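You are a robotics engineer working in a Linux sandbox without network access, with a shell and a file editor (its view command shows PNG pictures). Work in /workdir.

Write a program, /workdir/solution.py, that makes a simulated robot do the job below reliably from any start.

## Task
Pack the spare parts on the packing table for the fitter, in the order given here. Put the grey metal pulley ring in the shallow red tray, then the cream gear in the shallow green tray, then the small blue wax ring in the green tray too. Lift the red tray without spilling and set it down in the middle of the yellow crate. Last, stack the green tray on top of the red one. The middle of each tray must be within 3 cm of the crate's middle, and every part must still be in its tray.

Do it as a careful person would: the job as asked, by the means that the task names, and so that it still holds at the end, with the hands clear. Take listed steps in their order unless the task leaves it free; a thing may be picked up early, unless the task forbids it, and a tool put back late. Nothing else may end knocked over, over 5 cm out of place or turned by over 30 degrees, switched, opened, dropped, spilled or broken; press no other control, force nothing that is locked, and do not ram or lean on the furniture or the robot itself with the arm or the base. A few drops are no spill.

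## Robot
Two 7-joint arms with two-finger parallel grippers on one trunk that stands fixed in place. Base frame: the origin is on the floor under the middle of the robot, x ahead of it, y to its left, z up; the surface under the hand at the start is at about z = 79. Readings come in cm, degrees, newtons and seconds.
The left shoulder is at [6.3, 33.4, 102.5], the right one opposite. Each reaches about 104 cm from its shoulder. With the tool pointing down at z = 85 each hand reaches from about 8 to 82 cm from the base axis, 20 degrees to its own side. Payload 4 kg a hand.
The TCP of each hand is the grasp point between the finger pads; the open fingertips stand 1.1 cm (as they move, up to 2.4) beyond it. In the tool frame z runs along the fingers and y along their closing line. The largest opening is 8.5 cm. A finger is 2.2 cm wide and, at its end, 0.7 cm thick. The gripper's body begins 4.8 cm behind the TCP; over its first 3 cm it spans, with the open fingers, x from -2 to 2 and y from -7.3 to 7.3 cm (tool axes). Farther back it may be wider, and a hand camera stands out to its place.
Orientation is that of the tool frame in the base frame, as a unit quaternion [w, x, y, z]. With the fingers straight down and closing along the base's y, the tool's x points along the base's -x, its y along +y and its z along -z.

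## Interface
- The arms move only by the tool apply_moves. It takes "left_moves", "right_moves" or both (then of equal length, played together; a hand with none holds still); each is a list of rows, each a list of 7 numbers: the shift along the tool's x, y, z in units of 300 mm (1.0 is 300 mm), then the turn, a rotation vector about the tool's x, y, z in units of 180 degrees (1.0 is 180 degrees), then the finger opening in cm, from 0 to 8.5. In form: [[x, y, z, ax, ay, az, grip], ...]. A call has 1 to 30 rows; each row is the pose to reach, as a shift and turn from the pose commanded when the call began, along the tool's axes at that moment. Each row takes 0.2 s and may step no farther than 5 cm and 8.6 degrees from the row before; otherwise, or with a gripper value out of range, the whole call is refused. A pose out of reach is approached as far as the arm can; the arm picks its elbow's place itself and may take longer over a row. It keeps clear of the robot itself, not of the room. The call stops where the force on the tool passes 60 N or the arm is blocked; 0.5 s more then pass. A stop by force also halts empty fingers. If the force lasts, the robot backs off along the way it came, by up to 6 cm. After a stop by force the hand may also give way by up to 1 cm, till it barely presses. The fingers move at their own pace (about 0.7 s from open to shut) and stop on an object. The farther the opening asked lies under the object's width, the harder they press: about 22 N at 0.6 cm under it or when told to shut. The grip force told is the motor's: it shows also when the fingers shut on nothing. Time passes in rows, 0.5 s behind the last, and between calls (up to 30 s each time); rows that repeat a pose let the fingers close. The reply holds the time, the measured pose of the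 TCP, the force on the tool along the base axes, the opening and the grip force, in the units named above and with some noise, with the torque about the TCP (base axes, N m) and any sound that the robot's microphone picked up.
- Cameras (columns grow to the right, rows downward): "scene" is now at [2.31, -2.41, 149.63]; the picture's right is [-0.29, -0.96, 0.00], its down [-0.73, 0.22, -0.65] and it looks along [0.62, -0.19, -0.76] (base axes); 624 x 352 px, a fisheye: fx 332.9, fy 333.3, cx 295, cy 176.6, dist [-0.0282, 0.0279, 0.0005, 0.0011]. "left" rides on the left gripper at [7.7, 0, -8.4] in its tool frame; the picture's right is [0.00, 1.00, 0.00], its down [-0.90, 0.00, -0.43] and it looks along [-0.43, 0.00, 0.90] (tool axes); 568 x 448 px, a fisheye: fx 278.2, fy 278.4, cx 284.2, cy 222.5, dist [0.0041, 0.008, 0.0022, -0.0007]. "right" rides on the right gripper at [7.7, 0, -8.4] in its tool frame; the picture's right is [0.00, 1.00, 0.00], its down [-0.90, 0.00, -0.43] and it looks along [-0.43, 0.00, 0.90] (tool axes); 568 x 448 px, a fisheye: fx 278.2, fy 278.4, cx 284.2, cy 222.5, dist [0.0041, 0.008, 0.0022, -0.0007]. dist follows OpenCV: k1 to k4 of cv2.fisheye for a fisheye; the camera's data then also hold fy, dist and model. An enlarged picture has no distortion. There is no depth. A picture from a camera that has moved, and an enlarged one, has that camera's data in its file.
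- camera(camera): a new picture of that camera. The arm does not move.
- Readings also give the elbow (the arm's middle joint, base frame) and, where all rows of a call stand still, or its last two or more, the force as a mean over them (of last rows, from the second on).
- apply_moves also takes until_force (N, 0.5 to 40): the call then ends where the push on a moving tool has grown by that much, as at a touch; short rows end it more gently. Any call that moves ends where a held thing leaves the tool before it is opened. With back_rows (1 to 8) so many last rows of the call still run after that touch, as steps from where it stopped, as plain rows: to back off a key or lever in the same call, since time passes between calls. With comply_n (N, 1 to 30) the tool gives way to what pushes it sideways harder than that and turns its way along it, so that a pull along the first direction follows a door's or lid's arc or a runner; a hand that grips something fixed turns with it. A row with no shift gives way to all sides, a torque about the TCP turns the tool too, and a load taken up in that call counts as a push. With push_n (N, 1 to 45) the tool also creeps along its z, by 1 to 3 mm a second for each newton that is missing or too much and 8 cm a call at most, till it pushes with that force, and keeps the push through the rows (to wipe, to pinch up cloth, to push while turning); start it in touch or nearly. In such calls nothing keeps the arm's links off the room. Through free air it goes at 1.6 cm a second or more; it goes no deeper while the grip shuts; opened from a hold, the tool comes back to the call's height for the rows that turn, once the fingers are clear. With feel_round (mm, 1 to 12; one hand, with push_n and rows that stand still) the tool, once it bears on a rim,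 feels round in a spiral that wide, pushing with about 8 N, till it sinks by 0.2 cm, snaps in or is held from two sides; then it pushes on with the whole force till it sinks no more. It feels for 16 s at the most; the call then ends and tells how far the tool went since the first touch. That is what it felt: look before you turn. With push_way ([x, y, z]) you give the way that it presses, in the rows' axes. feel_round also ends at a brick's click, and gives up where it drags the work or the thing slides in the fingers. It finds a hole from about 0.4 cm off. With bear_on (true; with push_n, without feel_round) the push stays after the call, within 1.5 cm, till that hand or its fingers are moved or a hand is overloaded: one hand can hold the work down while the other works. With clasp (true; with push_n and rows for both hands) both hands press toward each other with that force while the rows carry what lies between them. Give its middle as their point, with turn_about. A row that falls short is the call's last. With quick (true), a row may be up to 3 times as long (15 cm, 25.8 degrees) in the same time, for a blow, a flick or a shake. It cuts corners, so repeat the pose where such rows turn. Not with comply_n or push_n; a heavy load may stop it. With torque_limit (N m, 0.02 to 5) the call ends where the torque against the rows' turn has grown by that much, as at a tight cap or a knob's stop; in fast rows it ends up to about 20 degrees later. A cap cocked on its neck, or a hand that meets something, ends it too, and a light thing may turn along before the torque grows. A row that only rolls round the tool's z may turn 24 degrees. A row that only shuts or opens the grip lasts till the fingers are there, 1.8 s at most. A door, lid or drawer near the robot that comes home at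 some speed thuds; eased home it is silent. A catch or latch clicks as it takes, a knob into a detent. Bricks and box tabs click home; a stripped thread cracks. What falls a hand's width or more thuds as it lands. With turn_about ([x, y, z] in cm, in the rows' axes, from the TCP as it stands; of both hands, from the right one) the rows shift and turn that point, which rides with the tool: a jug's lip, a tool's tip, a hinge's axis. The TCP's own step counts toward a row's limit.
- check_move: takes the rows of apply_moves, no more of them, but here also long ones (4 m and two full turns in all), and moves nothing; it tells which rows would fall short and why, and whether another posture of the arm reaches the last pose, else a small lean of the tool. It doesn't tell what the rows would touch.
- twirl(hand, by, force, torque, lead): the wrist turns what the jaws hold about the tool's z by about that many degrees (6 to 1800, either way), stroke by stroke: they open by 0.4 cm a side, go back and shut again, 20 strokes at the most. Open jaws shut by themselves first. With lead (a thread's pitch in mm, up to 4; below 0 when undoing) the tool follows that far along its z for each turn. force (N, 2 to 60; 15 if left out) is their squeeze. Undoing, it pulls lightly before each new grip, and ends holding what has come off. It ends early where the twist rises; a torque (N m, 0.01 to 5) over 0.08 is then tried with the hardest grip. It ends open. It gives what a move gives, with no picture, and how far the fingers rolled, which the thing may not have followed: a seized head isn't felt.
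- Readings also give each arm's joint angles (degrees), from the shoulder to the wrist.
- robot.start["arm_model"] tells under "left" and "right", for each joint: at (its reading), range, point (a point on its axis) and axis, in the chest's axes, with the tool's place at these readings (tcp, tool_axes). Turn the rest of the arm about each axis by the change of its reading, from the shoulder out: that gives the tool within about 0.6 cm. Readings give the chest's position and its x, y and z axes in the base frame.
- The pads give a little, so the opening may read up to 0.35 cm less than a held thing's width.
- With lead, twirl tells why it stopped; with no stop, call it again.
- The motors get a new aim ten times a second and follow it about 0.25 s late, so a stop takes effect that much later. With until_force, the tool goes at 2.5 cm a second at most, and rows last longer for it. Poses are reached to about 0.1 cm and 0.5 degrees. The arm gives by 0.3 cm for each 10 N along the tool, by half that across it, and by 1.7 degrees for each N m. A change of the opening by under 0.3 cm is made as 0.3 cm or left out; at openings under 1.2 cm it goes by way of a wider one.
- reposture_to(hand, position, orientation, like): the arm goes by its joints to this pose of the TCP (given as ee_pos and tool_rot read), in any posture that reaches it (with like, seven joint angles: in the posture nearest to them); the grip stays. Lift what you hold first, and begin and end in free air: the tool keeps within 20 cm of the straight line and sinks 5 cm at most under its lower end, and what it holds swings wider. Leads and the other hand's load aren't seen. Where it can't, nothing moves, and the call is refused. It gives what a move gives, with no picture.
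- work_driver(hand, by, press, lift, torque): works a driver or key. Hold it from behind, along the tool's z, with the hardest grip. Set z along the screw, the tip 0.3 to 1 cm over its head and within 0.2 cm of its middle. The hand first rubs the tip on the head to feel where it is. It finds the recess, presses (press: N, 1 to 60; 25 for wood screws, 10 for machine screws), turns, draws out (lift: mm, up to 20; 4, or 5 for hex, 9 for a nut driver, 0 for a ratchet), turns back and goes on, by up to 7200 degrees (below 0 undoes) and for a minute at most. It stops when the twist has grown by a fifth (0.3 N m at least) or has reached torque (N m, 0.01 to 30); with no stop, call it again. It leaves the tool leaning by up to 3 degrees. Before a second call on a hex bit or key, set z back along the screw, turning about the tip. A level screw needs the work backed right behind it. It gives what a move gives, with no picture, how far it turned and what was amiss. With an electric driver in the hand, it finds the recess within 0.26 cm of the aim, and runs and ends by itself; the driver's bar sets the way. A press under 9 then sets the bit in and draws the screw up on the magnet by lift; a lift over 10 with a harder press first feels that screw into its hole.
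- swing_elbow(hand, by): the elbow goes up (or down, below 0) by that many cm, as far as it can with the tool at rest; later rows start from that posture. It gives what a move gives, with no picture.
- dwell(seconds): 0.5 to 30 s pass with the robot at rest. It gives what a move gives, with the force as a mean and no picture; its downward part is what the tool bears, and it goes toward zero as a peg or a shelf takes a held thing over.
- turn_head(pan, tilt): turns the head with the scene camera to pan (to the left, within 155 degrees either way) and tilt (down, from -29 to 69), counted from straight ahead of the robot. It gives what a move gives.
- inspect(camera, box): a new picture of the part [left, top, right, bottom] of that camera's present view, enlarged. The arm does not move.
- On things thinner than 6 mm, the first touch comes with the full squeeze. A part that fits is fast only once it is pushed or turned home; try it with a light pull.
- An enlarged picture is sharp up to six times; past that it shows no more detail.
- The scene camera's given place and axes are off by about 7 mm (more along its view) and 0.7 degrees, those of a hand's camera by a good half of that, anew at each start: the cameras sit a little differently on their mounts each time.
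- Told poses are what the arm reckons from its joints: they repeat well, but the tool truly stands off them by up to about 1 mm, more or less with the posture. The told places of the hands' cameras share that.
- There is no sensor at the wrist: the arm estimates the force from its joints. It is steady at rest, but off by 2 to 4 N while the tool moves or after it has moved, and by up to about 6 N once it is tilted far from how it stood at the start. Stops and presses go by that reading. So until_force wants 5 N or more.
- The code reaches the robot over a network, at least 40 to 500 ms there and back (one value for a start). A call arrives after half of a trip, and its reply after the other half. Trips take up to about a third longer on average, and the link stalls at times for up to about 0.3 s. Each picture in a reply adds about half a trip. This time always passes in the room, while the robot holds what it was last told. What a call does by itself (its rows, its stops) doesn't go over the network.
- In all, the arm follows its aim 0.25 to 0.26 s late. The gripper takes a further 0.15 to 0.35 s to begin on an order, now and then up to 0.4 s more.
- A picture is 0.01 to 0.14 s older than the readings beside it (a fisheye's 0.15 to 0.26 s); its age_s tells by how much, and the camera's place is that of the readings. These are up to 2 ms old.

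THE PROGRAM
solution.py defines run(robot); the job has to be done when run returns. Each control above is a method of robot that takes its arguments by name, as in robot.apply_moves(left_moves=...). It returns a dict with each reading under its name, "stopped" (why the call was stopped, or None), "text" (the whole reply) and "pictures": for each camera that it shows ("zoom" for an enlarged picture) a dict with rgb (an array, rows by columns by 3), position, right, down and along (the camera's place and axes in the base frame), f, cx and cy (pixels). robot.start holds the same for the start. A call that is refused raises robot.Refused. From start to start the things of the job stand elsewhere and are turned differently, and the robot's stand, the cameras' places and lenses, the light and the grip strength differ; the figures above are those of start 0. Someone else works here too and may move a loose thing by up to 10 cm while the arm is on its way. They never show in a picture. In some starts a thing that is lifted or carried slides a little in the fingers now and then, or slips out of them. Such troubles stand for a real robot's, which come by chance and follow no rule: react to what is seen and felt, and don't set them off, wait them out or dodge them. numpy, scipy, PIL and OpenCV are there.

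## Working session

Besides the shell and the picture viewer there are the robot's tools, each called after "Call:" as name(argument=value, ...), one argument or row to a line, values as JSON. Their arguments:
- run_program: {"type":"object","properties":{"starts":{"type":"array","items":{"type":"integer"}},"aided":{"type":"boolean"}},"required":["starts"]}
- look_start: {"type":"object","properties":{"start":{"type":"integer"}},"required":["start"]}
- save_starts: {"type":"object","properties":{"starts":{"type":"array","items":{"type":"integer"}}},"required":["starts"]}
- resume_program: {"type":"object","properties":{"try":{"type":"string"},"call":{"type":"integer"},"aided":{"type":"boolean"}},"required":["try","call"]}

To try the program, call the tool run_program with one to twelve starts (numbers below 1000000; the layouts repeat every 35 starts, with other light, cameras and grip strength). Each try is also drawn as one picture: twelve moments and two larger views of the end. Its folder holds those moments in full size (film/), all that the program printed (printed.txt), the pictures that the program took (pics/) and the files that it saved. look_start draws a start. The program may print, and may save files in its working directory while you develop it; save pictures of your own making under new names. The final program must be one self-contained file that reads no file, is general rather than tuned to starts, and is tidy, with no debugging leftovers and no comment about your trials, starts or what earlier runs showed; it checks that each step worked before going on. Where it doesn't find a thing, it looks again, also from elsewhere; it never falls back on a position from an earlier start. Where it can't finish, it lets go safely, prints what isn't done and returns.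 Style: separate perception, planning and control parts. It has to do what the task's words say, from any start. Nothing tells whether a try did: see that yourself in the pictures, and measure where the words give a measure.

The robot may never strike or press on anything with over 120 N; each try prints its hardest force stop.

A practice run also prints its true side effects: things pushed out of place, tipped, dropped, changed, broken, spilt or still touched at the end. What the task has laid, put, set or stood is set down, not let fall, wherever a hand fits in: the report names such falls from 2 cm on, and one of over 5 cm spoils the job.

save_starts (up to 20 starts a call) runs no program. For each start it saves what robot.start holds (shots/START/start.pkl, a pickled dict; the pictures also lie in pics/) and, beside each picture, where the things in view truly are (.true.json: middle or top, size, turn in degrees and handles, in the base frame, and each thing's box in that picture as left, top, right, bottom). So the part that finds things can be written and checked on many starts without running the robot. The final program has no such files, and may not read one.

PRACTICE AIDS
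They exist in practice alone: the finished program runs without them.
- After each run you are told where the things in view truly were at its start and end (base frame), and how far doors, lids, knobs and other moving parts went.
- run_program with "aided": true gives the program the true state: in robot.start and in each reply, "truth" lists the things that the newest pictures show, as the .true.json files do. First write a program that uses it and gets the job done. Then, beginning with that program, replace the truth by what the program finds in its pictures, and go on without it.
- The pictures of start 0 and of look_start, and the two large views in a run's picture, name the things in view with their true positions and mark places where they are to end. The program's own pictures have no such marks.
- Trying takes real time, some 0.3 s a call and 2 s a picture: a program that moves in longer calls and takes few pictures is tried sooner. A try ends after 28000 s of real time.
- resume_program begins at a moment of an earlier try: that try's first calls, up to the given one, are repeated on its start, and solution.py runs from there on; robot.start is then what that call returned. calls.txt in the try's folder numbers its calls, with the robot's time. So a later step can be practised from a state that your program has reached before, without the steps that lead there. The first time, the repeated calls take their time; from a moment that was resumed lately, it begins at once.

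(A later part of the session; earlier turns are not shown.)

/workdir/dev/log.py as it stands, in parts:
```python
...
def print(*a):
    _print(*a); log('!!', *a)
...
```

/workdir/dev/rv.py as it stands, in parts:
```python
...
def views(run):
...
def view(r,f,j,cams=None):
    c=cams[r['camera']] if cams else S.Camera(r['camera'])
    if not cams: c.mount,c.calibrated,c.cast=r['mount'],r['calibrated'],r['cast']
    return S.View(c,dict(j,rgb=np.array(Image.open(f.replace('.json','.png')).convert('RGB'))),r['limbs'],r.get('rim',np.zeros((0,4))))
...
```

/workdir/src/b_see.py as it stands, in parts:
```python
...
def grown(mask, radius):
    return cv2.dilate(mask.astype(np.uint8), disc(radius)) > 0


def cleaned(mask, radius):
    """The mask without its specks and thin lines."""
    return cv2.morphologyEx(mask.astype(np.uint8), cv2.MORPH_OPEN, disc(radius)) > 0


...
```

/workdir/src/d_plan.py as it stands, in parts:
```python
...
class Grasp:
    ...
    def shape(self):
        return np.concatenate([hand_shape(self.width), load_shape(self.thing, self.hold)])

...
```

```bash
cd /workdir && cat src/e_control.py src/f_job.py
```

```text
# ======================================================================================
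# Control
# ======================================================================================

TOUCH_FORCE = 7.0
HEAD_POSE = {"pan": 0.0, "tilt": 54.0}
PARKED_JOINTS = [-41.0, -2.0, 0.0, 106.0, 0.0, 76.0, -4.0]   # either arm at its parking pose, elbow up


class Setback(Exception):
    """A step has gone wrong in a way that another try may mend."""


class Snag(Setback):
    """The hand has met an obstacle or the arm its limits, so the next try had better use another grasp."""


class Body:
    """The robot's arms, fingers and cameras."""

    def __init__(self, robot):
        self.robot = robot
        self.readings = robot.start
        self.openings = dict.fromkeys(HANDS, WIDE_OPEN)
        self.cameras = {name: Camera(name) for name in ("scene", *HANDS)}

    def tool(self, hand):
        w, *axis = self.readings[hand + "_tool_rot"]
        return Pose(self.readings[hand + "_ee_pos"], Rotation.from_quat([*axis, w]).as_matrix())

    def roll(self, hand):
        return -SIDE[hand] * self.readings[hand + "_joint angles"][6]

    def twist(self, hand):
        """How far the upper arm has wound up, as it does by and by when the arm picks its own postures."""
        return abs(self.readings[hand + "_joint angles"][2])

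    def unwind(self, hand):
        """Gives a parked arm its plain posture back."""
        try:
            self.readings = self.robot.reposture_to(hand=hand, position=self.readings[hand + "_ee_pos"],
                                                    orientation=self.readings[hand + "_tool_rot"], like=PARKED_JOINTS)
        except self.robot.Refused as refusal:
            print(f"the {hand} arm keeps its posture: {refusal}")

    def width(self, hand):
        return self.readings[hand + "_grip_width"]

    def face_table(self):
        self.robot.turn_head(**HEAD_POSE)

    def picture(self, camera):
        return self.robot.camera(camera=camera)["pictures"][camera]

    def limbs(self, camera):
        """Balls that fill those parts of the arms which this camera may see."""
        points = []
        for hand in HANDS:
            joints = [shoulder(hand) - 14 * UP, shoulder(hand), np.array(self.readings[hand + "_elbow"])]
            if hand != camera:
                joints += list(self.tool(hand).place([(0, 0, -WRIST_TO_TCP), (0, 0, -6)]))
            points += [point for a, b in zip(joints, joints[1:]) for point in np.linspace(a, b, 12)]
        return balls(points, 6.5)

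    def set_fingers(self, hand, opening):
        self.openings[hand] = opening
        self._play(hand, [self.tool(hand)])

    def squeeze(self, hand):
        """Shuts the fingers, or gives them time to shut; returns the width of what is between them."""
        self.set_fingers(hand, 0.0)
        return self.width(hand)

    def move(self, hand, path):
        """Follows a path through free air to its end."""
        if not self._play(hand, path + path[-1:]):
            reason = self.readings["stopped"]
            raise Setback("it slipped out of the fingers") if "left the tool" in reason else Snag(reason)
        miss = path[-1].inverse() @ self.tool(hand)
        if length(miss.p) > 2 or length(turn_vector(miss.R)) > 5:
            raise Snag(f"the {hand} arm fell short of a pose")

    def feel_down(self, hand, goal):
        """Creeps down to the goal or till it touches something; returns how far above the goal it ended."""
        start = self.tool(hand)
        over = goal.raised(start.p[2] - goal.p[2] - 0.5)
        self._play(hand, leg(hand, start, over, CREEP) + leg(hand, over, goal, CREEP), until_force=TOUCH_FORCE)
        return self.tool(hand).p[2] - goal.p[2]

    def _play(self, hand, path, **options):
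        """Sends a path as rows, in as few calls as may be; tells whether it ran to its end."""
        origin = self.tool(hand)
        while path:
            steps = [origin.inverse() @ pose for pose in path[:30]]
            steps = list(itertools.takewhile(lambda step: length(turn_vector(step.R)) < 170, steps))
            rows = [np.r_[step.p / 30, turn_vector(step.R) / 180, self.openings[hand]].tolist() for step in steps]
            try:
                self.readings = self.robot.apply_moves(**{hand + "_moves": rows}, **options)
            except self.robot.Refused as refusal:
                raise Setback(f"a move was refused: {refusal}") from refusal
            if self.readings["stopped"]:
                return False
            origin, path = path[len(rows) - 1], path[len(rows):]
        return True


# ======================================================================================
# The job
# ======================================================================================

MAX_TRIES = 8
PEEK = 4.5   # a held tray is kept this far aside while the camera looks past it


class Impasse(Exception):
    """The job cannot be finished."""


class Tipped(Setback):
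    """A tray has turned in the fingers, and its path no longer fits."""


class Job:
    def __init__(self, robot):
        self.body = Body(robot)
        self.world = World()
        self.held = None   # the grasp on the thing in the fingers
        self.done = set()

    # ---- getting about ----

    def travel(self, hand, goal):
        self.park(HANDS[1 - HANDS.index(hand)])
        self._go(hand, goal)

    def park(self, hand):
        if has_moved(self.body.tool(hand), parking_pose(hand)):
            self._go(hand, parking_pose(hand))
        if self.body.twist(hand) > 25:
            self.body.unwind(hand)

    def _go(self, hand, goal):
        start, grasp = (self.world, hand, self.body.tool(hand), self.body.roll(hand)), self.held
        if grasp and grasp.hand == hand:
            self.carry(route(*start, goal, grasp.shape, grasp.pace, grasp.thing))
        else:
            self.body.move(hand, route(*start, goal, hand_shape(self.body.openings[hand]), BRISK))

    def carry(self, path):
        """Moves the held thing. A tray that tips forces the fingers apart, so their width is watched."""
        grasp = self.held
        if grasp.thing in PARTS:
            return self.body.move(grasp.hand, path)
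        for stretch in stretches(self.world, grasp, path):
            self.body.move(grasp.hand, stretch)
            if abs(self.body.width(grasp.hand) - grasp.width) > 0.12:
                self.look_at_load()
                raise Tipped("it has tipped in the fingers")

    # ---- looking ----

    def look(self, camera):
        limbs, grasp = self.body.limbs(camera), self.held
        if grasp and grasp.thing in PARTS:
            limbs = np.concatenate([limbs, balls(self.body.tool(grasp.hand).place([UP]), grasp.thing.radius)])
        view = View(self.body.cameras[camera], self.body.picture(camera), limbs, self.world.rim())
        if view.camera.calibrated:
            self.world.notice_moves(view, [box for box in BOXES if not grasp or box is not grasp.thing])
        if not grasp:
            self.world.carve(view)
        return view

    def look_from(self, hand, pose):
        """A view from this pose, or from as near to it as the arm gets."""
        with contextlib.suppress(Snag):
            self.travel(hand, pose)
        return self.look(hand)

    def look_at_load(self):
        """Views from where the hand is; they also tell how a tray now sits in the fingers."""
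        grasp = self.held
        views = [self.look(grasp.hand), self.look("scene")]
        if grasp.thing in BOXES:
            grasp.hold = sight_hold(grasp.thing, self.body.tool(grasp.hand), grasp.hold, views)
            grasp.width = self.body.width(grasp.hand)
        return views

    def overview(self, things):
        for hand in HANDS:
            self.park(hand)
        view = self.look("scene")
        for thing in things:
            self.world.spot(thing, view)
        return view

    def places_to_look(self, thing):
        """Where the thing was last seen, where the head's camera shows it, and then all over the table."""
        world, start = self.world, np.array([50.0, 0.0, TABLE_Z])
        if thing in world.poses:
            start = world.poses[thing].p
            yield start
            del world.poses[thing]
        self.overview([thing])
        if thing in world.poses:
            yield world.poses[thing].p
            del world.poses[thing]
        yield from lookouts(start)

    def find(self, thing, hand=None):
        """Seeks a thing till a hand's camera shows it; returns that view."""
        for point in self.places_to_look(thing):
            hand = hand or ("left" if point[1] > 0 else "right")
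            self.body.openings[hand] = max(self.body.openings[hand], 3.0)
            if self.body.twist(hand) > 45:
                self.park(hand)
            view = self.look_from(hand, viewpoint(hand, point + thing.height * UP, 24 if thing is CRATE else 17))
            if self.world.spot(thing, view):
                return view
            hand = None
        raise Impasse(f"the {thing.name} is nowhere to be seen")

    def sightings(self, view):
        found = [sighting for sighting in (self.world.sight(box, view) for box in BOXES) if sighting]
        for sighting in found:
            self.world.update(sighting.box, sighting.pose)
        return found

    def survey(self):
        """Finds the boxes, and by them how each camera really sits on its mount."""
        world = self.world
        self.body.face_table()
        for _ in range(3):
            scene = self.overview(BOXES)
            for box in BOXES:
                if box not in world.poses:
                    self.find(box)
            sightings = self.sightings(scene)
            for hand, tray in zip(("right", "left"), sorted((RED, GREEN), key=lambda box: world.poses[box].p[1])):
                for pose in calibration_poses(hand, world.poses[tray].p):
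                    sightings += self.sightings(self.look_from(hand, pose))
            poses = calibrate(sightings)
            if poses:
                world.poses.update(poses)
                for part in PARTS:
                    world.spot(part, scene)
                return
            print("The views of the boxes disagree; looking again.")
        raise Impasse("the cameras could not be calibrated")

    # ---- handling ----

    def pick(self, grasp):
        hand, thing, world = grasp.hand, grasp.thing, self.world
        planned = dict(world.poses)
        self.body.openings[hand] = grasp.opening
        self.travel(hand, (planned[thing] @ grasp.hold).raised(HOVER))
        if not world.spot(thing, self.look(hand)):
            raise Snag("it does not show from over it")
        if any(has_moved(pose, world.poses[other]) for other, pose in planned.items()):
            raise Setback("something has been moved")
        if self.body.feel_down(hand, world.poses[thing] @ grasp.hold) > 0.5:
            raise Snag("the fingers met something on the way down")
        width = self.body.squeeze(hand)
        if abs(width - grasp.width) > 0.6:
            self.body.set_fingers(hand, grasp.opening)
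            raise Snag("the fingers did not close on it as they should")
        self.held, grasp.width = grasp, width

    def sees_goal(self):
        """Looks, from over it, where the held thing's goal is now."""
        world, goal = self.world, GOALS[self.held.thing]
        views = self.look_at_load()
        if not any(world.spot(goal, view) for view in views):
            return False
        if self.held.thing is GREEN and not world.is_placed(RED):
            raise Setback("the red tray is no longer in the middle of the crate")
        return True

    def put(self):
        grasp, world, goal = self.held, self.world, GOALS[self.held.thing]
        peek = PEEK if grasp.thing in BOXES else 0.0
        for _ in range(6):
            rest, planned = plan_rest(world, grasp, self.body.roll(grasp.hand)), world.poses[goal]
            if rest is None:
                raise Snag("it cannot be put in its place as it is held")
            lift = headroom(world, grasp.thing, planned @ rest)
            aside = Pose((-peek, peek * np.sign(grasp.hold.inverse().p[1]), 0))
            with contextlib.suppress(Tipped):
                self.travel(grasp.hand, within_reach(grasp.hand, (grasp.landing(planned @ rest)[0] @ aside).raised(lift)))
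                if not self.sees_goal():
                    if peek > 2 * PEEK:
                        raise Setback(f"the {goal.name} is not to be seen")
                    peek += PEEK
                elif not has_moved(planned, world.poses[goal]) and self.set_down(world.poses[goal] @ rest, lift):
                    return
        raise Snag("it would not go into its place")

    def set_down(self, pose, lift):
        """Lowers the held thing to a pose and lets go, unless it touches too early; tells which it was."""
        grasp, body, hand = self.held, self.body, self.held.hand
        first, last = grasp.landing(pose)
        if length((body.tool(hand).p - first.p)[:2]) > 1:
            self.carry(leg(hand, body.tool(hand), within_reach(hand, first.raised(lift)), grasp.pace))
        self.carry(leg(hand, body.tool(hand), first.raised(3.0), grasp.pace))
        if length(first.p - last.p) > 0.1:
            body.move(hand, leg(hand, first.raised(3.0), last.raised(3.0), SLOW))
        if body.feel_down(hand, last.raised(-1.0)) > 2.8:
            return False
        if body.width(hand) < 0.3:
            raise Setback("it slipped out of the fingers")
        self.release(pose)
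        return True

    def release(self, pose):
        grasp, self.held = self.held, None
        self.world.update(grasp.thing, pose)
        self.body.set_fingers(grasp.hand, grasp.opening)

    def let_go(self):
        """Puts what is still held back where it was taken from. What has slipped out is noted as lying below."""
        grasp, world = self.held, self.world
        if not grasp:
            return
        if self.body.squeeze(grasp.hand) > 0.3:
            origin = world.poses[grasp.thing]
            self.travel(grasp.hand, grasp.landing(origin)[0].raised(HOVER))
            if self.set_down(origin, HOVER):
                return
        pose = self.body.tool(grasp.hand) @ grasp.hold.inverse()
        self.release(Pose.level(*pose.p[:2], world.floor(grasp.thing, pose.p), pose.heading))

    # ---- the steps ----

    def complete(self, thing):
        """Brings a thing to its goal. Each try begins with a look, and only a look ends the step."""
        world, hand, tried, failed = self.world, None, [], []
        self.done.discard(thing)
        for _ in range(MAX_TRIES):
            try:
                self.let_go()
                view = self.find(thing, hand)
                earlier = list(GOALS)[:list(GOALS).index(thing)]
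                undone = [other for other in earlier
                          if GOALS[other] is thing and not world.spot(other, view) or not world.is_placed(other)]
                if undone:
                    self.complete(undone[0])
                    continue
                if world.is_placed(thing):
                    self.done.add(thing)
                    return
                if GOALS[thing] not in world.poses:
                    self.find(GOALS[thing])
                grasp = plan_grasp(world, thing, failed)
                if grasp is None:
                    raise Setback("there is no room to take it")
                hand, tried = grasp.hand, [world.poses[thing] @ grasp.hold]
                self.pick(grasp)
                self.put()
            except Setback as setback:
                print(f"The {thing.name}: {setback}.")
                if isinstance(setback, Snag):
                    failed += tried
        raise Impasse(f"the {thing.name} could not be put in its place")

    def withdraw(self):
        for _ in range(3):
            try:
                self.let_go()
                for hand in HANDS:
                    self.park(hand)
                return
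            except Setback as setback:
                print(f"While withdrawing: {setback}.")


def run(robot):
    job = Job(robot)
    try:
        job.survey()
        for thing in GOALS:
            job.complete(thing)
    except (Impasse, Setback) as trouble:
        print(f"Stopping: {trouble}.")
    job.withdraw()
    for thing, goal in GOALS.items():
        if thing not in job.done:
            print(f"Not done: the {thing.name} is not in its place at the {goal.name}.")
```

```bash
cd /workdir && cat dev/log.py dev/rv.py dev/cmap.py && ls -la runs/014_start14 && cat runs/014_start14/printed.txt | head -30; ls shots | wc -l; ls shots/14; nproc
```

```text
# ======================= development logging =======================
import time as _time, pickle as _pickle
np.set_printoptions(precision=2, suppress=True, linewidth=200)
_NAMES = {PULLEY: 'bare pulley', GEAR: 'nylon change gear', WAX: 'wax ring', RED: 'failed sample tray', GREEN: 'passed sample tray', CRATE: 'steamed yarn crate'}
_TRUE = {}
_print = print
_LOG = []
def log(*a):
    if not _LOG: _LOG.append(open('dev.txt', 'w'))
    _print(*a, file=_LOG[0], flush=True)
def print(*a):
    _print(*a); log('!!', *a)
_STATE = {'n': 0, 't': 0}


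class _Spy:
    def __init__(self, robot):
        self._r, self.start, self.Refused = robot, robot.start, robot.Refused
        self._note(robot.start)

    def _note(self, rep):
        t = rep.get('truth') or []
        if isinstance(t, dict): t = t['things']
        _STATE['t'] = rep.get('time')
        for x in t:
            if 'centre' in x: _TRUE[x['name']] = x

    def __getattr__(self, name):
        def call(**kw):
            _STATE['n'] += 1
            rep = getattr(self._r, name)(**kw)
            self._note(rep)
            if name in ('apply_moves', 'reposture_to'):
                h = kw.get('hand') or ('left' if 'left_moves' in kw else 'right')
                w, *a = rep[h + '_tool_rot']; P = Pose(rep[h + '_ee_pos'], Rotation.from_quat([*a, w]).as_matrix())
                extra = [l for l in rep['text'].split('\n') if not l.startswith(('left_', 'right_', 'chest', 'head', 'time', 'left joints allow', 'right joints allow', 'truth')) and 'as much as was asked' not in l]
                log('#%d t%.1f %s rows %d%s -> %s h%.0f tilt%.0f roll %.0f (model %.0f) w %.2f gf %.0f F %s %s %s' % (_STATE['n'], rep['time'], h[0].upper(), len(kw.get(h + '_moves', ())), ' G' if 'until_force' in kw else '', P.p, P.heading, P.tilt,
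                      -SIDE[h] * rep[h + '_joint angles'][6], roll(h, P), rep[h + '_grip_width'], rep[h + '_grip_force'], rep[h + '_force'], 'STOP' if rep['stopped'] else '', [e[:300] for e in extra] or ''), 'q', np.round(rep[h + '_joint angles']).astype(int), _held(h, P))
            else:
                log('#%d %s %s' % (_STATE['n'], name, kw))
            return rep
        return call


def _held(h, P):
    g = _STATE['job'].held if 'job' in _STATE else None
    t = g and g.hand == h and _TRUE.get(_NAMES[g.thing])
    return 'HELD %s tilt %s' % (P.local(t['centre']), t.get('tilt')) if t else ''


def _err(thing, pose):
    t = _TRUE.get(_NAMES[thing])
    if not t: return ''
    c = pose.place((0, 0, thing.height / 2))
    return 'ERR %s%s truetilt %s' % (c - t['centre'], ' yaw %.1f' % wrap(pose.heading - t['yaw'], 180) if thing in BOXES else '', t.get('tilt'))


def _patch():
    global calibrate, sight_box, best_match, sight_hold, plan_grasp, run
    spot, cal, sb, bm, fb, pg, run0 = World.spot, calibrate, sight_box, best_match, sight_hold, plan_grasp, run
    scores = []

    def bm2(*a):
        r = bm(*a); scores.append(round(r[1], 2)); return r

    def spot2(self, thing, view):
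        scores.clear(); t = _time.process_time()
        ok = spot(self, thing, view)
        p = self.poses.get(thing)
        log('     spot %s by %s: %s %s cpu %.1f' % (thing.name, view.camera.name, '%s h%.1f tilt%.1f %s' % (p.p, p.heading, p.tilt, _err(thing, p)) if ok else 'NOT SEEN', scores or '', _time.process_time() - t))
        return ok

    def sb2(box, view, *a):
        s = sb(box, view, *a)
        if s and (s.range < 55 or view.camera.name == 'scene'): log('       sight %s by %s score %.2f seen %s range %.0f %s' % (box.name, view.camera.name, s.score, s.seen, s.range, _err(box, s.pose)))
        return s

    def cal2(ss):
        t = _time.process_time(); r = cal(ss)
        log('     calibrate', 'OK' if r else 'FAILED', 'cpu %.1f' % (_time.process_time() - t))
        for c in {s.view.camera for s in ss}: log('       mount', c.name, c.mount)
        if r:
            for b, p in r.items(): log('       ', b.name, p.p, _err(b, p))
            log('       medians', [(s.view.camera.name[0], s.box.name[0], round(float(np.median(np.abs(outline_errors(s.box, r[s.box], s.view)[0]))), 2)) for s in ss])
        return r

    def fb2(box, tool, hold, views):
        r = fb(box, tool, hold, views)
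        d = r.inverse() @ hold; P = tool @ r.inverse()
        log('     in hand %s: shift %s turn %s tilt %.1f %s scores %s' % (box.name, d.p, turn_vector(d.R), P.tilt, _err(box, P), [(round(float(Sighting(box, P, v).score), 2), Sighting(box, P, v).seen.tolist()) for v in views if len(v.outline(box))]))
        return r

    def pg2(world, thing, failed):
        t = _time.process_time(); g = pg(world, thing, failed)
        if g:
            T = world.poses[thing] @ g.hold
            log('     plan %s: %s at %s h%.0f tilt%.0f open %.1f room %.1f clutter %d cpu %.1f' % (thing.name, g.hand, T.p, T.heading, T.tilt, g.opening, clearances(world, [T], hand_shape(g.opening), thing)[0], world.clutter.n, _time.process_time() - t))
        _pickle.dump(world.clutter.data, open('clutter.pkl', 'wb'))
        return g

    VIEWS = []
    vinit = View.__init__

    def vinit2(self, camera, picture, limbs, rim):
        vinit(self, camera, picture, limbs, rim)
        VIEWS.append(dict(n=_STATE['n'], camera=camera.name, position=list(picture['position']), mount=camera.mount.copy(), calibrated=camera.calibrated, cast=camera.cast, limbs=limbs, rim=rim, truth=dict(_TRUE)))
        _pickle.dump(VIEWS, open('views.pkl', 'wb'))
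    View.__init__ = vinit2

    jinit = Job.__init__

    def jinit2(self, robot):
        jinit(self, robot); _STATE['job'] = self
    Job.__init__ = jinit2

    def run2(robot):
        run0(_Spy(robot))
        for n, t in _TRUE.items():
            if n in _NAMES.values(): log('END', n, t['centre'], t.get('yaw'), t.get('tilt'))
    World.spot, calibrate, sight_box, best_match, sight_hold, plan_grasp, run = spot2, cal2, sb2, bm2, fb2, pg2, run2


_patch()
"""load the views of a run"""
import sys,json,pickle,glob,numpy as np,cv2
sys.path.insert(0,'/workdir/dev')
import clean as S
from PIL import Image
def views(run):
    recs=pickle.load(open(run+'/views.pkl','rb')); out=[]
    pics=[(f,json.load(open(f))) for f in sorted(glob.glob(run+'/pics/*.json')) if 'true' not in f]
    used=set()
    for r in recs:
        for f,j in pics:
            if f not in used and r['camera'] in f.split('/')[-1] and not f.split('/')[-1].startswith('000') and np.allclose(j['position'],r['position'],atol=0.02):
                used.add(f); out.append((r,f,j)); break
    return out
def view(r,f,j,cams=None):
    c=cams[r['camera']] if cams else S.Camera(r['camera'])
    if not cams: c.mount,c.calibrated,c.cast=r['mount'],r['calibrated'],r['cast']
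    return S.View(c,dict(j,rgb=np.array(Image.open(f.replace('.json','.png')).convert('RGB'))),r['limbs'],r.get('rim',np.zeros((0,4))))
def draw(v):
    im=np.clip(v.rgb*200,0,255).astype(np.uint8).copy(); im[v.hidden]=im[v.hidden]//2+np.array([0,0,70],np.uint8)
    for b,col in zip(S.BOXES,((255,0,255),(0,255,255),(255,0,0))):
        o=v.outline(b)
        if len(o):
            for p in v.project(v.pose.place(o*50)): cv2.circle(im,tuple(int(round(x)) for x in p),1,col,-1)
    return im
import pickle,numpy as np,cv2,sys
def cmap(f):
    C=pickle.load(open(f,'rb')); im=np.zeros((112,200,3),np.uint8)
    for x,y,z in sorted(C.tolist(),key=lambda c:c[2]):
        i,j=int(123-x),int(99-y); im[max(i-1,0):i+1,max(j-1,0):j+1]=cv2.applyColorMap(np.uint8([[(z-78)*20]]),cv2.COLORMAP_JET)[0,0]
    im=cv2.resize(im,None,fx=4,fy=4,interpolation=cv2.INTER_NEAREST)
    for x in range(20,121,20): im[(123-x)*4,::3]=160; cv2.putText(im,str(x),(2,(123-x)*4),0,.4,(255,255,255))
    for y in range(-80,81,20): im[::3,(99-y)*4]=160; cv2.putText(im,str(y),((99-y)*4,440),0,.4,(255,255,255))
    return im
if __name__=='__main__': cv2.imwrite('dev/cm.png',cmap(sys.argv[1]))
total 1860
drwxr-xr-x  2 agent agent    4096 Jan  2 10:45 .
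drwxr-xr-x 37 agent agent    4096 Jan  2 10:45 ..
-rw-r--r--  1 agent agent    1041 Jan  1  1970 calls.txt
-rw-r--r--  1 agent agent  152155 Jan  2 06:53 clutter.pkl
-rw-r--r--  1 agent agent   11914 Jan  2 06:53 dev.txt
-rw-r--r--  1 agent agent 1446501 Jan  1  1970 film.png
-rw-r--r--  1 agent agent     608 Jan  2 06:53 printed.txt
-rw-r--r--  1 agent agent   67849 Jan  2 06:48 solution.py
-rw-r--r--  1 agent agent  198129 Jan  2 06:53 views.pkl
The gear: there is no room to take it.
The gear: there is no room to take it.
The gear: there is no room to take it.
The gear: there is no room to take it.
The gear: there is no room to take it.
The gear: there is no room to take it.
The gear: there is no room to take it.
The gear: there is no room to take it.
Stopping: the gear could not be put in its place.
Not done: the gear is not in its place at the green tray.
Not done: the wax ring is not in its place at the green tray.
Not done: the red tray is not in its place at the yellow crate.
Not done: the green tray is not in its place at the red tray.
80
pics
start.pkl
2
```

```bash
cd /workdir && cat shots/14/pics/*scene*.true.json | head -c 3500; ls shots/14/pics; cat runs/014_start14/dev.txt | head -80
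```

```text
{"time_s": 0.0, "things": [{"name": "bare pulley", "centre": [83.3, 38.3, 80.0], "size": [8.0, 7.6, 2.0], "yaw": -137.0, "tilt": 0, "foot_top_z": [79.0, 81.0], "box": [196, -5, 225, 16]}, {"name": "failed sample tray", "top": [38.6, 54.7, 79.4], "size": [18.4, 12.4], "yaw": -90.0}, {"name": "nylon change gear", "centre": [77.3, -13.9, 80.1], "size": [5.9, 5.9, 2.2], "yaw": -102.0, "tilt": 0, "foot_top_z": [79.0, 81.2], "box": [362, 19, 386, 38]}, {"name": "passed sample tray", "top": [52.4, -36.2, 79.4], "size": [18.4, 12.4], "yaw": -90.0}, {"name": "wax ring", "centre": [29.9, -13.2, 79.8], "size": [3.9, 3.9, 1.6], "yaw": 6.0, "tilt": 0, "foot_top_z": [79.0, 80.6], "box": [364, 163, 382, 182]}, {"name": "failed sample tray", "centre": [38.6, 54.7, 80.7], "size": [21.6, 15.6, 3.5], "yaw": -90.0, "tilt": 0, "foot_top_z": [79.0, 82.5], "box": [72, 82, 155, 147]}, {"name": "steamed yarn crate", "top": [43.7, 11.2, 79.4], "size": [38.4, 24.4], "yaw": 169.0}, {"name": "passed sample tray", "centre": [52.4, -36.2, 80.7], "size": [21.6, 15.6, 3.5], "yaw": -90.0, "tilt": 0, "foot_top_z": [79.0, 82.5], "box": [417, 70, 497, 134]}, {"name": "steamed yarn crate", "centre": [43.7, 11.2, 84.0], "size": [41.6, 27.6, 10.0], "yaw": 169.0, "tilt": 0, "foot_top_z": [79.0, 89.0], "box": [177, 19, 355, 202]}]}000_left.json
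000_left.png
000_left.true.json
000_right.json
000_right.png
000_right.true.json
000_scene.json
000_scene.png
000_scene.true.json
#1 turn_head {'pan': 0.0, 'tilt': 54.0}
#2 t6.5 L rows 22 -> [ 27.97  51.96 105.97] h-135 tilt0 roll 4 (model 4) w 8.52 gf 0 F [0.0, -1.1, 1.8]   q [-36  -2   5 106   0  76  -4] 
#3 t11.8 R rows 22 -> [ 34.58 -46.21 107.1 ] h-167 tilt0 roll 37 (model 38) w 8.52 gf 0 F [-1.0, 0.8, 0.8]   q [-52   2 -27 100   1  78  37] 
#4 t14.9 R rows 12 -> [ 28.02 -52.01 105.98] h135 tilt0 roll -3 (model -4) w 8.52 gf 0 F [0.1, 0.8, -0.1]   q [-59  -2 -17 105   0  76  -3] 
#5 camera {'camera': 'scene'}
       sight yellow crate by scene score 0.97 seen [24 27 43 42] range 83 ERR [-0.27  0.1  -1.17] yaw 0.8 truetilt 0
     spot yellow crate by scene: [43.43 11.3  77.83] h169.8 tilt0.0 ERR [-0.27  0.1  -1.17] yaw 0.8 truetilt 0  cpu 0.1
       sight red tray by scene score 0.99 seen [16 15 23 22] range 98 ERR [-0.41  0.52 -1.85] yaw 0.6 truetilt 0
     spot red tray by scene: [38.19 55.22 77.1 ] h90.6 tilt0.0 ERR [-0.41  0.52 -1.85] yaw 0.6 truetilt 0  cpu 0.1
       sight green tray by scene score 1.00 seen [17 17 22 21] range 95 ERR [ 0.56 -0.09 -1.  ] yaw 1.1 truetilt 0
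     spot green tray by scene: [ 52.96 -36.29  77.95] h91.1 tilt0.0 ERR [ 0.56 -0.09 -1.  ] yaw 1.1 truetilt 0  cpu 0.1
       sight yellow crate by scene score 0.97 seen [24 27 43 42] range 83 ERR [-0.27  0.1  -1.17] yaw 0.8 truetilt 0
       sight red tray by scene score 0.99 seen [16 15 23 22] range 98 ERR [-0.41  0.52 -1.85] yaw 0.6 truetilt 0
       sight green tray by scene score 1.00 seen [17 17 22 21] range 95 ERR [ 0.56 -0.09 -1.  ] yaw 1.1 truetilt 0
#6 t19.9 R rows 16 -> [ 52.22 -29.54  98.96] h112 tilt0 roll -85 (model -72) w 8.52 gf 0 F [-1.3, -0.4, 1.0]   q [-17  27 -32  86  15  71 -85] 
#7 camera {'camera': 'right'}
       sight green tray by right score 1.00 seen [16 11 21 20] range 29 ERR [-0.44 -0.18  0.03] yaw 0.0 truetilt 0
#8 t24.2 R rows 14 -> [ 55.05 -38.05 105.99] h174 tilt0 roll -16 (model 0) w 8.52 gf 0 F [-1.2, 0.3, -0.2]   q [-30  32 -44  70  22  86 -16] 
#9 camera {'camera': 'right'}
       sight green tray by right score 1.00 seen [16 17 23 22] range 37 ERR [-0.12 -0.51 -0.03] yaw 0.0 truetilt 0
#10 t28.6 R rows 15 -> [ 48.96 -42.06  98.96] h-119 tilt0 roll 44 (model 73) w 8.52 gf 0 F [-0.6, 0.4, 0.5]   q [-51  34 -64  90  31  75  44] 
#11 camera {'camera': 'right'}
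       sight green tray by right score 1.00 seen [11 15 22 19] range 28 ERR [ 0.27 -0.24 -0.03] yaw 0.1 truetilt 0
#12 t33.9 R rows 20 -> [ 28.   -51.87 106.  ] h135 tilt0 roll -3 (model -5) w 8.52 gf 0 F [0.6, 0.3, 1.0]   q [-84  -1 -42 105  -1  76  -3] 
#13 t37.0 R rows 0 -> [ 28.   -51.86 105.99] h135 tilt0 roll -4 (model -5) w 8.52 gf 0 F [-1.6, 0.5, 0.3]   q [-55  -2 -14 106   0  76  -4] 
#14 t40.3 L rows 13 -> [38.54 48.27 98.12] h-82 tilt0 roll 73 (model 73) w 8.52 gf 0 F [-1.5, -0.7, 1.7]   q [-25  11   0 107   0  62 -73] 
#15 camera {'camera': 'left'}
       sight red tray by left score 1.00 seen [ 6 15 21 21] range 28 ERR [0.06 0.18 0.02] yaw 0.1 truetilt 0
#16 t44.7 L rows 15 -> [ 40.48  56.15 105.1 ] h-146 tilt0 roll 0 (model -0) w 8.52 gf 0 F [-1.0, -2.4, 1.2]   q [-36  15  -3  88   0  77   0] 
#17 camera {'camera': 'left'}
       sight red tray by left score 1.00 seen [16 17 22 22] range 36 ERR [0.13 0.08 0.02] yaw 0.2 truetilt 0
#18 t49.0 L rows 14 -> [33.42 60.15 98.08] h152 tilt0 roll -70 (model -72) w 8.52 gf 0 F [0.4, -0.6, 2.3]   q [-53  15 -10 102   3  63  70] 
#19 camera {'camera': 'left'}
       sight red tray by left score 1.00 seen [16 14 23 17] range 28 ERR [-0.01  0.03 -0.  ] yaw 0.1 truetilt 0
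     calibrate OK cpu 0.5
       mount scene [ 0.12 -0.03 -0.8   0.4   0.    0.79]
       mount left [-0.07  0.01 -0.03 -0.12 -0.07  0.11]
       mount right [-0.24 -0.02 -0.07 -0.07 -0.35 -0.02]
        red tray [38.59 54.83 79.  ] ERR [-0.01  0.13  0.05] yaw -0.0 truetilt 0
        green tray [ 52.33 -36.24  79.  ] ERR [-0.07 -0.04  0.05] yaw -0.0 truetilt 0
        yellow crate [43.53 11.23 79.  ] ERR [-0.17  0.03  0.  ] yaw 0.2 truetilt 0
       medians [('s', 'y', 0.11), ('s', 'r', 0.23), ('s', 'g', 0.26), ('r', 'g', 0.15), ('r', 'g', 0.11), ('r', 'g', 0.17), ('l', 'r', 0.11), ('l', 'r', 0.12), ('l', 'r', 0.11)]
     spot pulley ring by scene: [83.5 38.5 79. ] h-0.0 tilt0.0 ERR [0.2 0.2 0. ] truetilt 0 [0.6] cpu 0.2
     spot gear by scene: [ 77.45 -14.05  79.  ] h-0.0 tilt0.0 ERR [ 0.15 -0.15  0.  ] truetilt 0 [0.76] cpu 0.2
     spot wax ring by scene: [ 29.7 -13.2  79. ] h-0.0 tilt0.0 ERR [-0.2 -0.   0. ] truetilt 0 [0.75] cpu 0.2
#20 t54.8 L rows 17 -> [74.5  37.7  95.52] h-176 tilt25 roll 1 (model -0) w 8.52 gf 0 F [0.1, 0.5, 0.5]   q [-5 39 -2 72  2 44 -1] 
#21 camera {'camera': 'left'}
     spot pulley ring by left: [83.39 38.41 79.  ] h-0.0 tilt0.0 ERR [0.09 0.11 0.  ] truetilt 0 [0.51, 0.51, 0.47] cpu 0.1
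     plan pulley ring: left at [83.26 38.41 80.86] h180 tilt20 open 8.5 room 3.4 clutter 6375 cpu 0.0
#22 t58.2 L rows 10 -> [83.28 38.39 85.83] h180 tilt20 roll -4 (model -5) w 8.52 gf 0 F [-1.8, -0.2, 1.1]   q [-6 60 -3 45  1 54  4] 
#23 camera {'camera': 'left'}
     spot pulley ring by left: [83.31 38.43 79.  ] h-0.0 tilt0.0 ERR [0.01 0.13 0.  ] truetilt 0 [0.65, 0.65, 0.58] cpu 0.1
#24 t61.7 L rows 11 G -> [83.16 38.51 80.87] h180 tilt20 roll -4 (model -5) w 8.52 gf 0 F [0.3, -0.6, 2.6]   q [-6 63 -3 48  1 48  4] 
#25 t63.7 L rows 1 -> [83.16 38.48 80.87] h180 tilt20 roll -5 (model -5) w 7.84 gf 30 F [0.4, -0.3, -0.2]   q [-6 64 -3 48  1 49  5] 
#26 t70.7 L rows 30 -> [38.31 54.59 88.91] h-165 tilt20 roll -40 (model -25) w 7.84 gf 29 F [-1.0, 0.2, -1.0]   q [-50  15 -11 129 -18  19  40] HELD [-0.11  0.04  0.82] tilt 0
#27 t71.8 L rows 2 -> [38.34 54.6  87.77] h-165 tilt20 roll -41 (model -25) w 7.84 gf 30 F [-0.5, -1.4, -0.6]   q [-50  16 -12 130 -18  16  41] HELD [-0.12  0.04  0.78] tilt 1
#28 camera {'camera': 'left'}
       sight red tray by left score 0.98 seen [16  9  7 22] range 20 ERR [0.05 0.07 0.05] yaw -0.1 truetilt 0
#29 camera {'camera': 'scene'}
       sight yellow crate by scene score 0.97 seen [24 27 44 42] range 83 ERR [-0.17  0.02  0.  ] yaw 0.2 truetilt 0
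       sight red tray by scene score 0.97 seen [ 4 14 22 12] range 97 ERR [0.01 0.2  0.05] yaw -0.4 truetilt 0
       sight green tray by scene score 0.94 seen [17 16 19 21] range 94 ERR [-0.02 -0.05  0.05] yaw 0.1 truetilt 0
       sight red tray by left score 0.98 seen [16  9  7 22] range 20 ERR [0.05 0.07 0.05] yaw -0.1 truetilt 0
     spot red tray by left: [38.65 54.77 79.  ] h89.9 tilt0.0 ERR [0.05 0.07 0.05] yaw -0.1 truetilt 0  cpu 0.1
#30 t74.6 L rows 4 -> [38.6  54.74 84.27] h-165 tilt20 roll -44 (model -26) w 7.84 gf 30 F [-0.4, -1.3, 0.5]   q [-52  23 -15 132 -20   8  44] HELD [-0.09  0.09  0.79] tilt 0
#31 t77.5 L rows 10 G -> [38.58 54.84 81.2 ] h-165 tilt20 roll -44 (model -26) w 7.84 gf 29 F [-1.5, -1.1, 1.1] STOP  q [-53  28 -17 133 -19   1  44] HELD [-0.17  0.07  0.79] tilt 0
#32 t78.8 L rows 1 -> [38.52 54.74 81.21] h-165 tilt20 roll -44 (model -26) w 8.52 gf 0 F [-0.5, 0.0, 0.6]   q [-54  28 -17 134 -19   1  44] 
#33 t82.2 L rows 13 -> [36.95 53.7  98.4 ] h-146 tilt0 roll 1 (model 0) w 8.52 gf 0 F [-1.1, 0.3, -0.4]   q [-38  13  -4 104   1  63  -1] 
#34 camera {'camera': 'left'}
       sight red tray by left score 1.00 seen [16 15 22 22] range 28 ERR [0.04 0.13 0.05] yaw 0.0 truetilt 0
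     spot pulley ring by left: [38.62 54.81 79.4 ] h-0.0 tilt0.0 ERR [0.02 0.11 0.  ] truetilt 0 [0.8, 0.82, 0.8, 0.77] cpu 0.3
#35 t85.6 L rows 9 -> [ 28.07  51.95 106.  ] h-135 tilt0 roll 4 (model 4) w 8.52 gf 0 F [0.8, -1.3, 0.4]   q [-41  -2   0 106   0  76  -4] 
#36 t91.3 R rows 25 -> [ 70.14 -15.99  96.49] h-165 tilt19 roll -16 (model -0) w 8.52 gf 0 F [-1.0, 1.3, 1.4]   q [  0  42 -30  69  26  56 -16] 
#37 camera {'camera': 'right'}
       sight green tray by right score 1.00 seen [8 8 0 7] range 42 ERR [-0.07 -0.11  0.05] yaw 0.2 truetilt 0
     spot gear by right: [ 77.21 -14.01  79.  ] h-0.0 tilt0.0 ERR [-0.09 -0.11  0.  ] truetilt 0 [0.91, 0.9, 0.91] cpu 0.1
!! The gear: there is no room to take it.
#38 t93.4 R rows 3 -> [ 70.04 -15.94  96.58] h-165 tilt20 roll -16 (model -0) w 8.52 gf 0 F [-0.5, 0.9, 0.8]   q [  0  42 -30  69  26  55 -16] 
#39 camera {'camera': 'right'}
       sight green tray by right score 1.00 seen [8 9 0 6] range 42 ERR [-0.1  -0.04  0.05] yaw 0.1 truetilt 0
```

View /workdir/runs/014_start14/film.png

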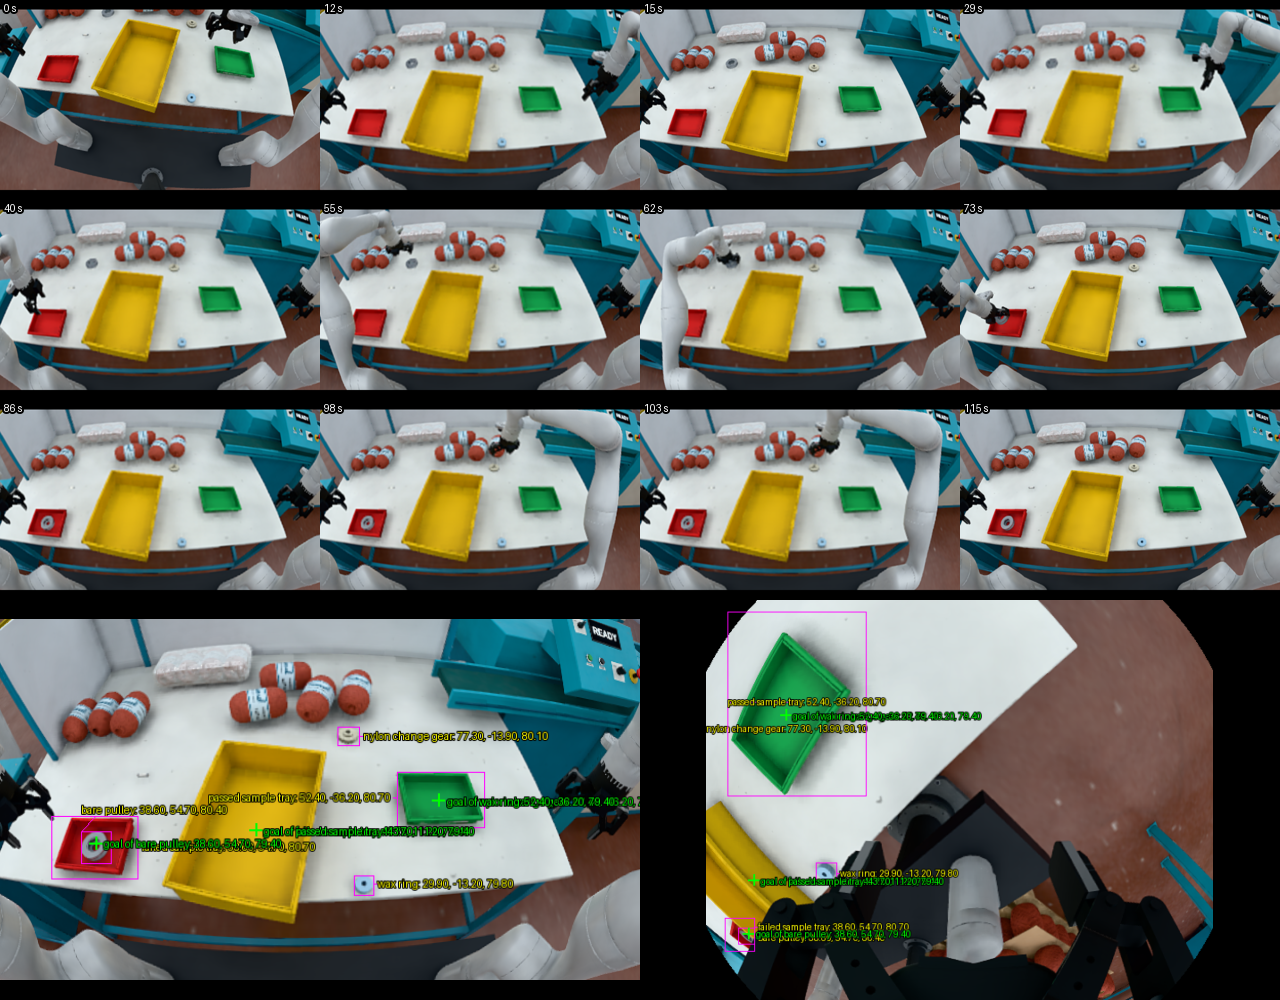

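Call:
run_program(
  starts=[14],
  aided=true,
)

```text
start 14: the program ran to its end; ended at 113 s after 52 calls; force stops 0; side effects: none; picture: runs/015_start14/film.png
truly, at the start (base frame, cm): bare pulley middle [83.3, 38.3, 80.0], turned -137.0 degrees; failed sample tray top [38.6, 54.7, 79.4], turned -90.0 degrees; nylon change gear middle [77.3, -13.9, 80.1], turned -102.0 degrees; passed sample tray top [52.4, -36.2, 79.4], turned -90.0 degrees; wax ring middle [29.9, -13.2, 79.8], turned 6.0 degrees; failed sample tray middle [38.6, 54.7, 80.7], turned -90.0 degrees; steamed yarn crate top [43.7, 11.2, 79.4], turned 169.0 degrees; passed sample tray middle [52.4, -36.2, 80.7], turned -90.0 degrees; steamed yarn crate middle [43.7, 11.2, 84.0], turned 169.0 degrees
truly, at the end (base frame, cm): bare pulley middle [38.6, 54.7, 80.4], turned -123.0 degrees; failed sample tray top [38.6, 54.7, 79.4], turned -90.0 degrees; nylon change gear middle [77.3, -13.9, 80.1], turned -102.0 degrees; passed sample tray top [52.4, -36.2, 79.4], turned -90.0 degrees; wax ring middle [29.9, -13.2, 79.8], turned 6.0 degrees; failed sample tray middle [38.6, 54.7, 80.7], turned -90.0 degrees; steamed yarn crate top [43.7, 11.2, 79.4], turned 169.0 degrees; passed sample tray middle [52.4, -36.2, 80.7], turned -90.0 degrees; cartridge fuse middle [63.4, 47.0, 79.5], turned -90.0 degrees
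The gear: there is no room to take it.
The gear: there is no room to take it.
The gear: there is no room to take it.
The gear: there is no room to take it.
The gear: there is no room to take it.
The gear: there is no room to take it.
The gear: there is no room to take it.
The gear: there is no room to take it.
Stopping: the gear could not be put in its place.
Not done: the gear is not in its place at the green tray.
Not done: the wax ring is not in its place at the green tray.
Not done: the red tray is not in its place at the yellow crate.
Not done: the green tray is not in its place at the red tray.
```

```bash
cd /workdir && ls runs/015_start14 runs/015_start14/pics | head -70; cat > dev/tcarve.py <<'EOF'
import sys; sys.path.insert(0,'/workdir/dev')
from rv import *
run=sys.argv[1]
V=views(run); ims=[]
for r,f,j in V:
    if r['n'] not in [int(a) for a in sys.argv[2:]]: continue
    v=view(r,f,j)
    boxes=S.grown(np.any(list(v.patches.values()),axis=0),3)
    col=S.cleaned((v.saturation>0.58)&(v.brightness>0.3)&~boxes&~v.hidden,2)
    bare=(v.saturation<0.2)&(v.brightness>0.5)&~v.hidden
    im=np.clip(v.rgb*200,0,255).astype(np.uint8)
    m=im.copy(); m[col]=(255,0,255); m[bare]=(0,255,0)
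    c=np.zeros((448,624*2,3),np.uint8); c[:im.shape[0],:im.shape[1]]=im; c[:im.shape[0],624:624+im.shape[1]]=(m//2+im//2)
    ims.append(c)
Image.fromarray(np.concatenate(ims)).save('dev/tc.png')
print([(r['n'],r['camera']) for r,f,j in V])
EOF
python3 dev/tcarve.py runs/015_start14 5 21 37
```

```text
runs/015_start14:
calls.txt
clutter.pkl
dev.txt
film
film.png
pics
printed.txt
solution.py
views.pkl

runs/015_start14/pics:
000_left.json
000_left.png
000_right.json
000_right.png
000_scene.json
000_scene.png
007_scene.json
007_scene.png
009_right.json
009_right.png
012_right.json
012_right.png
014_right.json
014_right.png
020_left.json
020_left.png
022_left.json
022_left.png
025_left.json
025_left.png
028_left.json
028_left.png
030_left.json
030_left.png
037_left.json
037_left.png
038_scene.json
038_scene.png
044_left.json
044_left.png
049_right.json
049_right.png
051_right.json
051_right.png
053_right.json
053_right.png
056_right.json
056_right.png
058_right.json
058_right.png
060_right.json
060_right.png
063_right.json
063_right.png
065_right.json
065_right.png
[(5, 'scene'), (7, 'right'), (9, 'right'), (11, 'right'), (15, 'left'), (17, 'left'), (19, 'left'), (21, 'left'), (23, 'left'), (28, 'left'), (29, 'scene'), (34, 'left'), (37, 'right'), (39, 'right'), (41, 'right'), (43, 'right'), (45, 'right'), (47, 'right'), (49, 'right'), (51, 'right')]
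```

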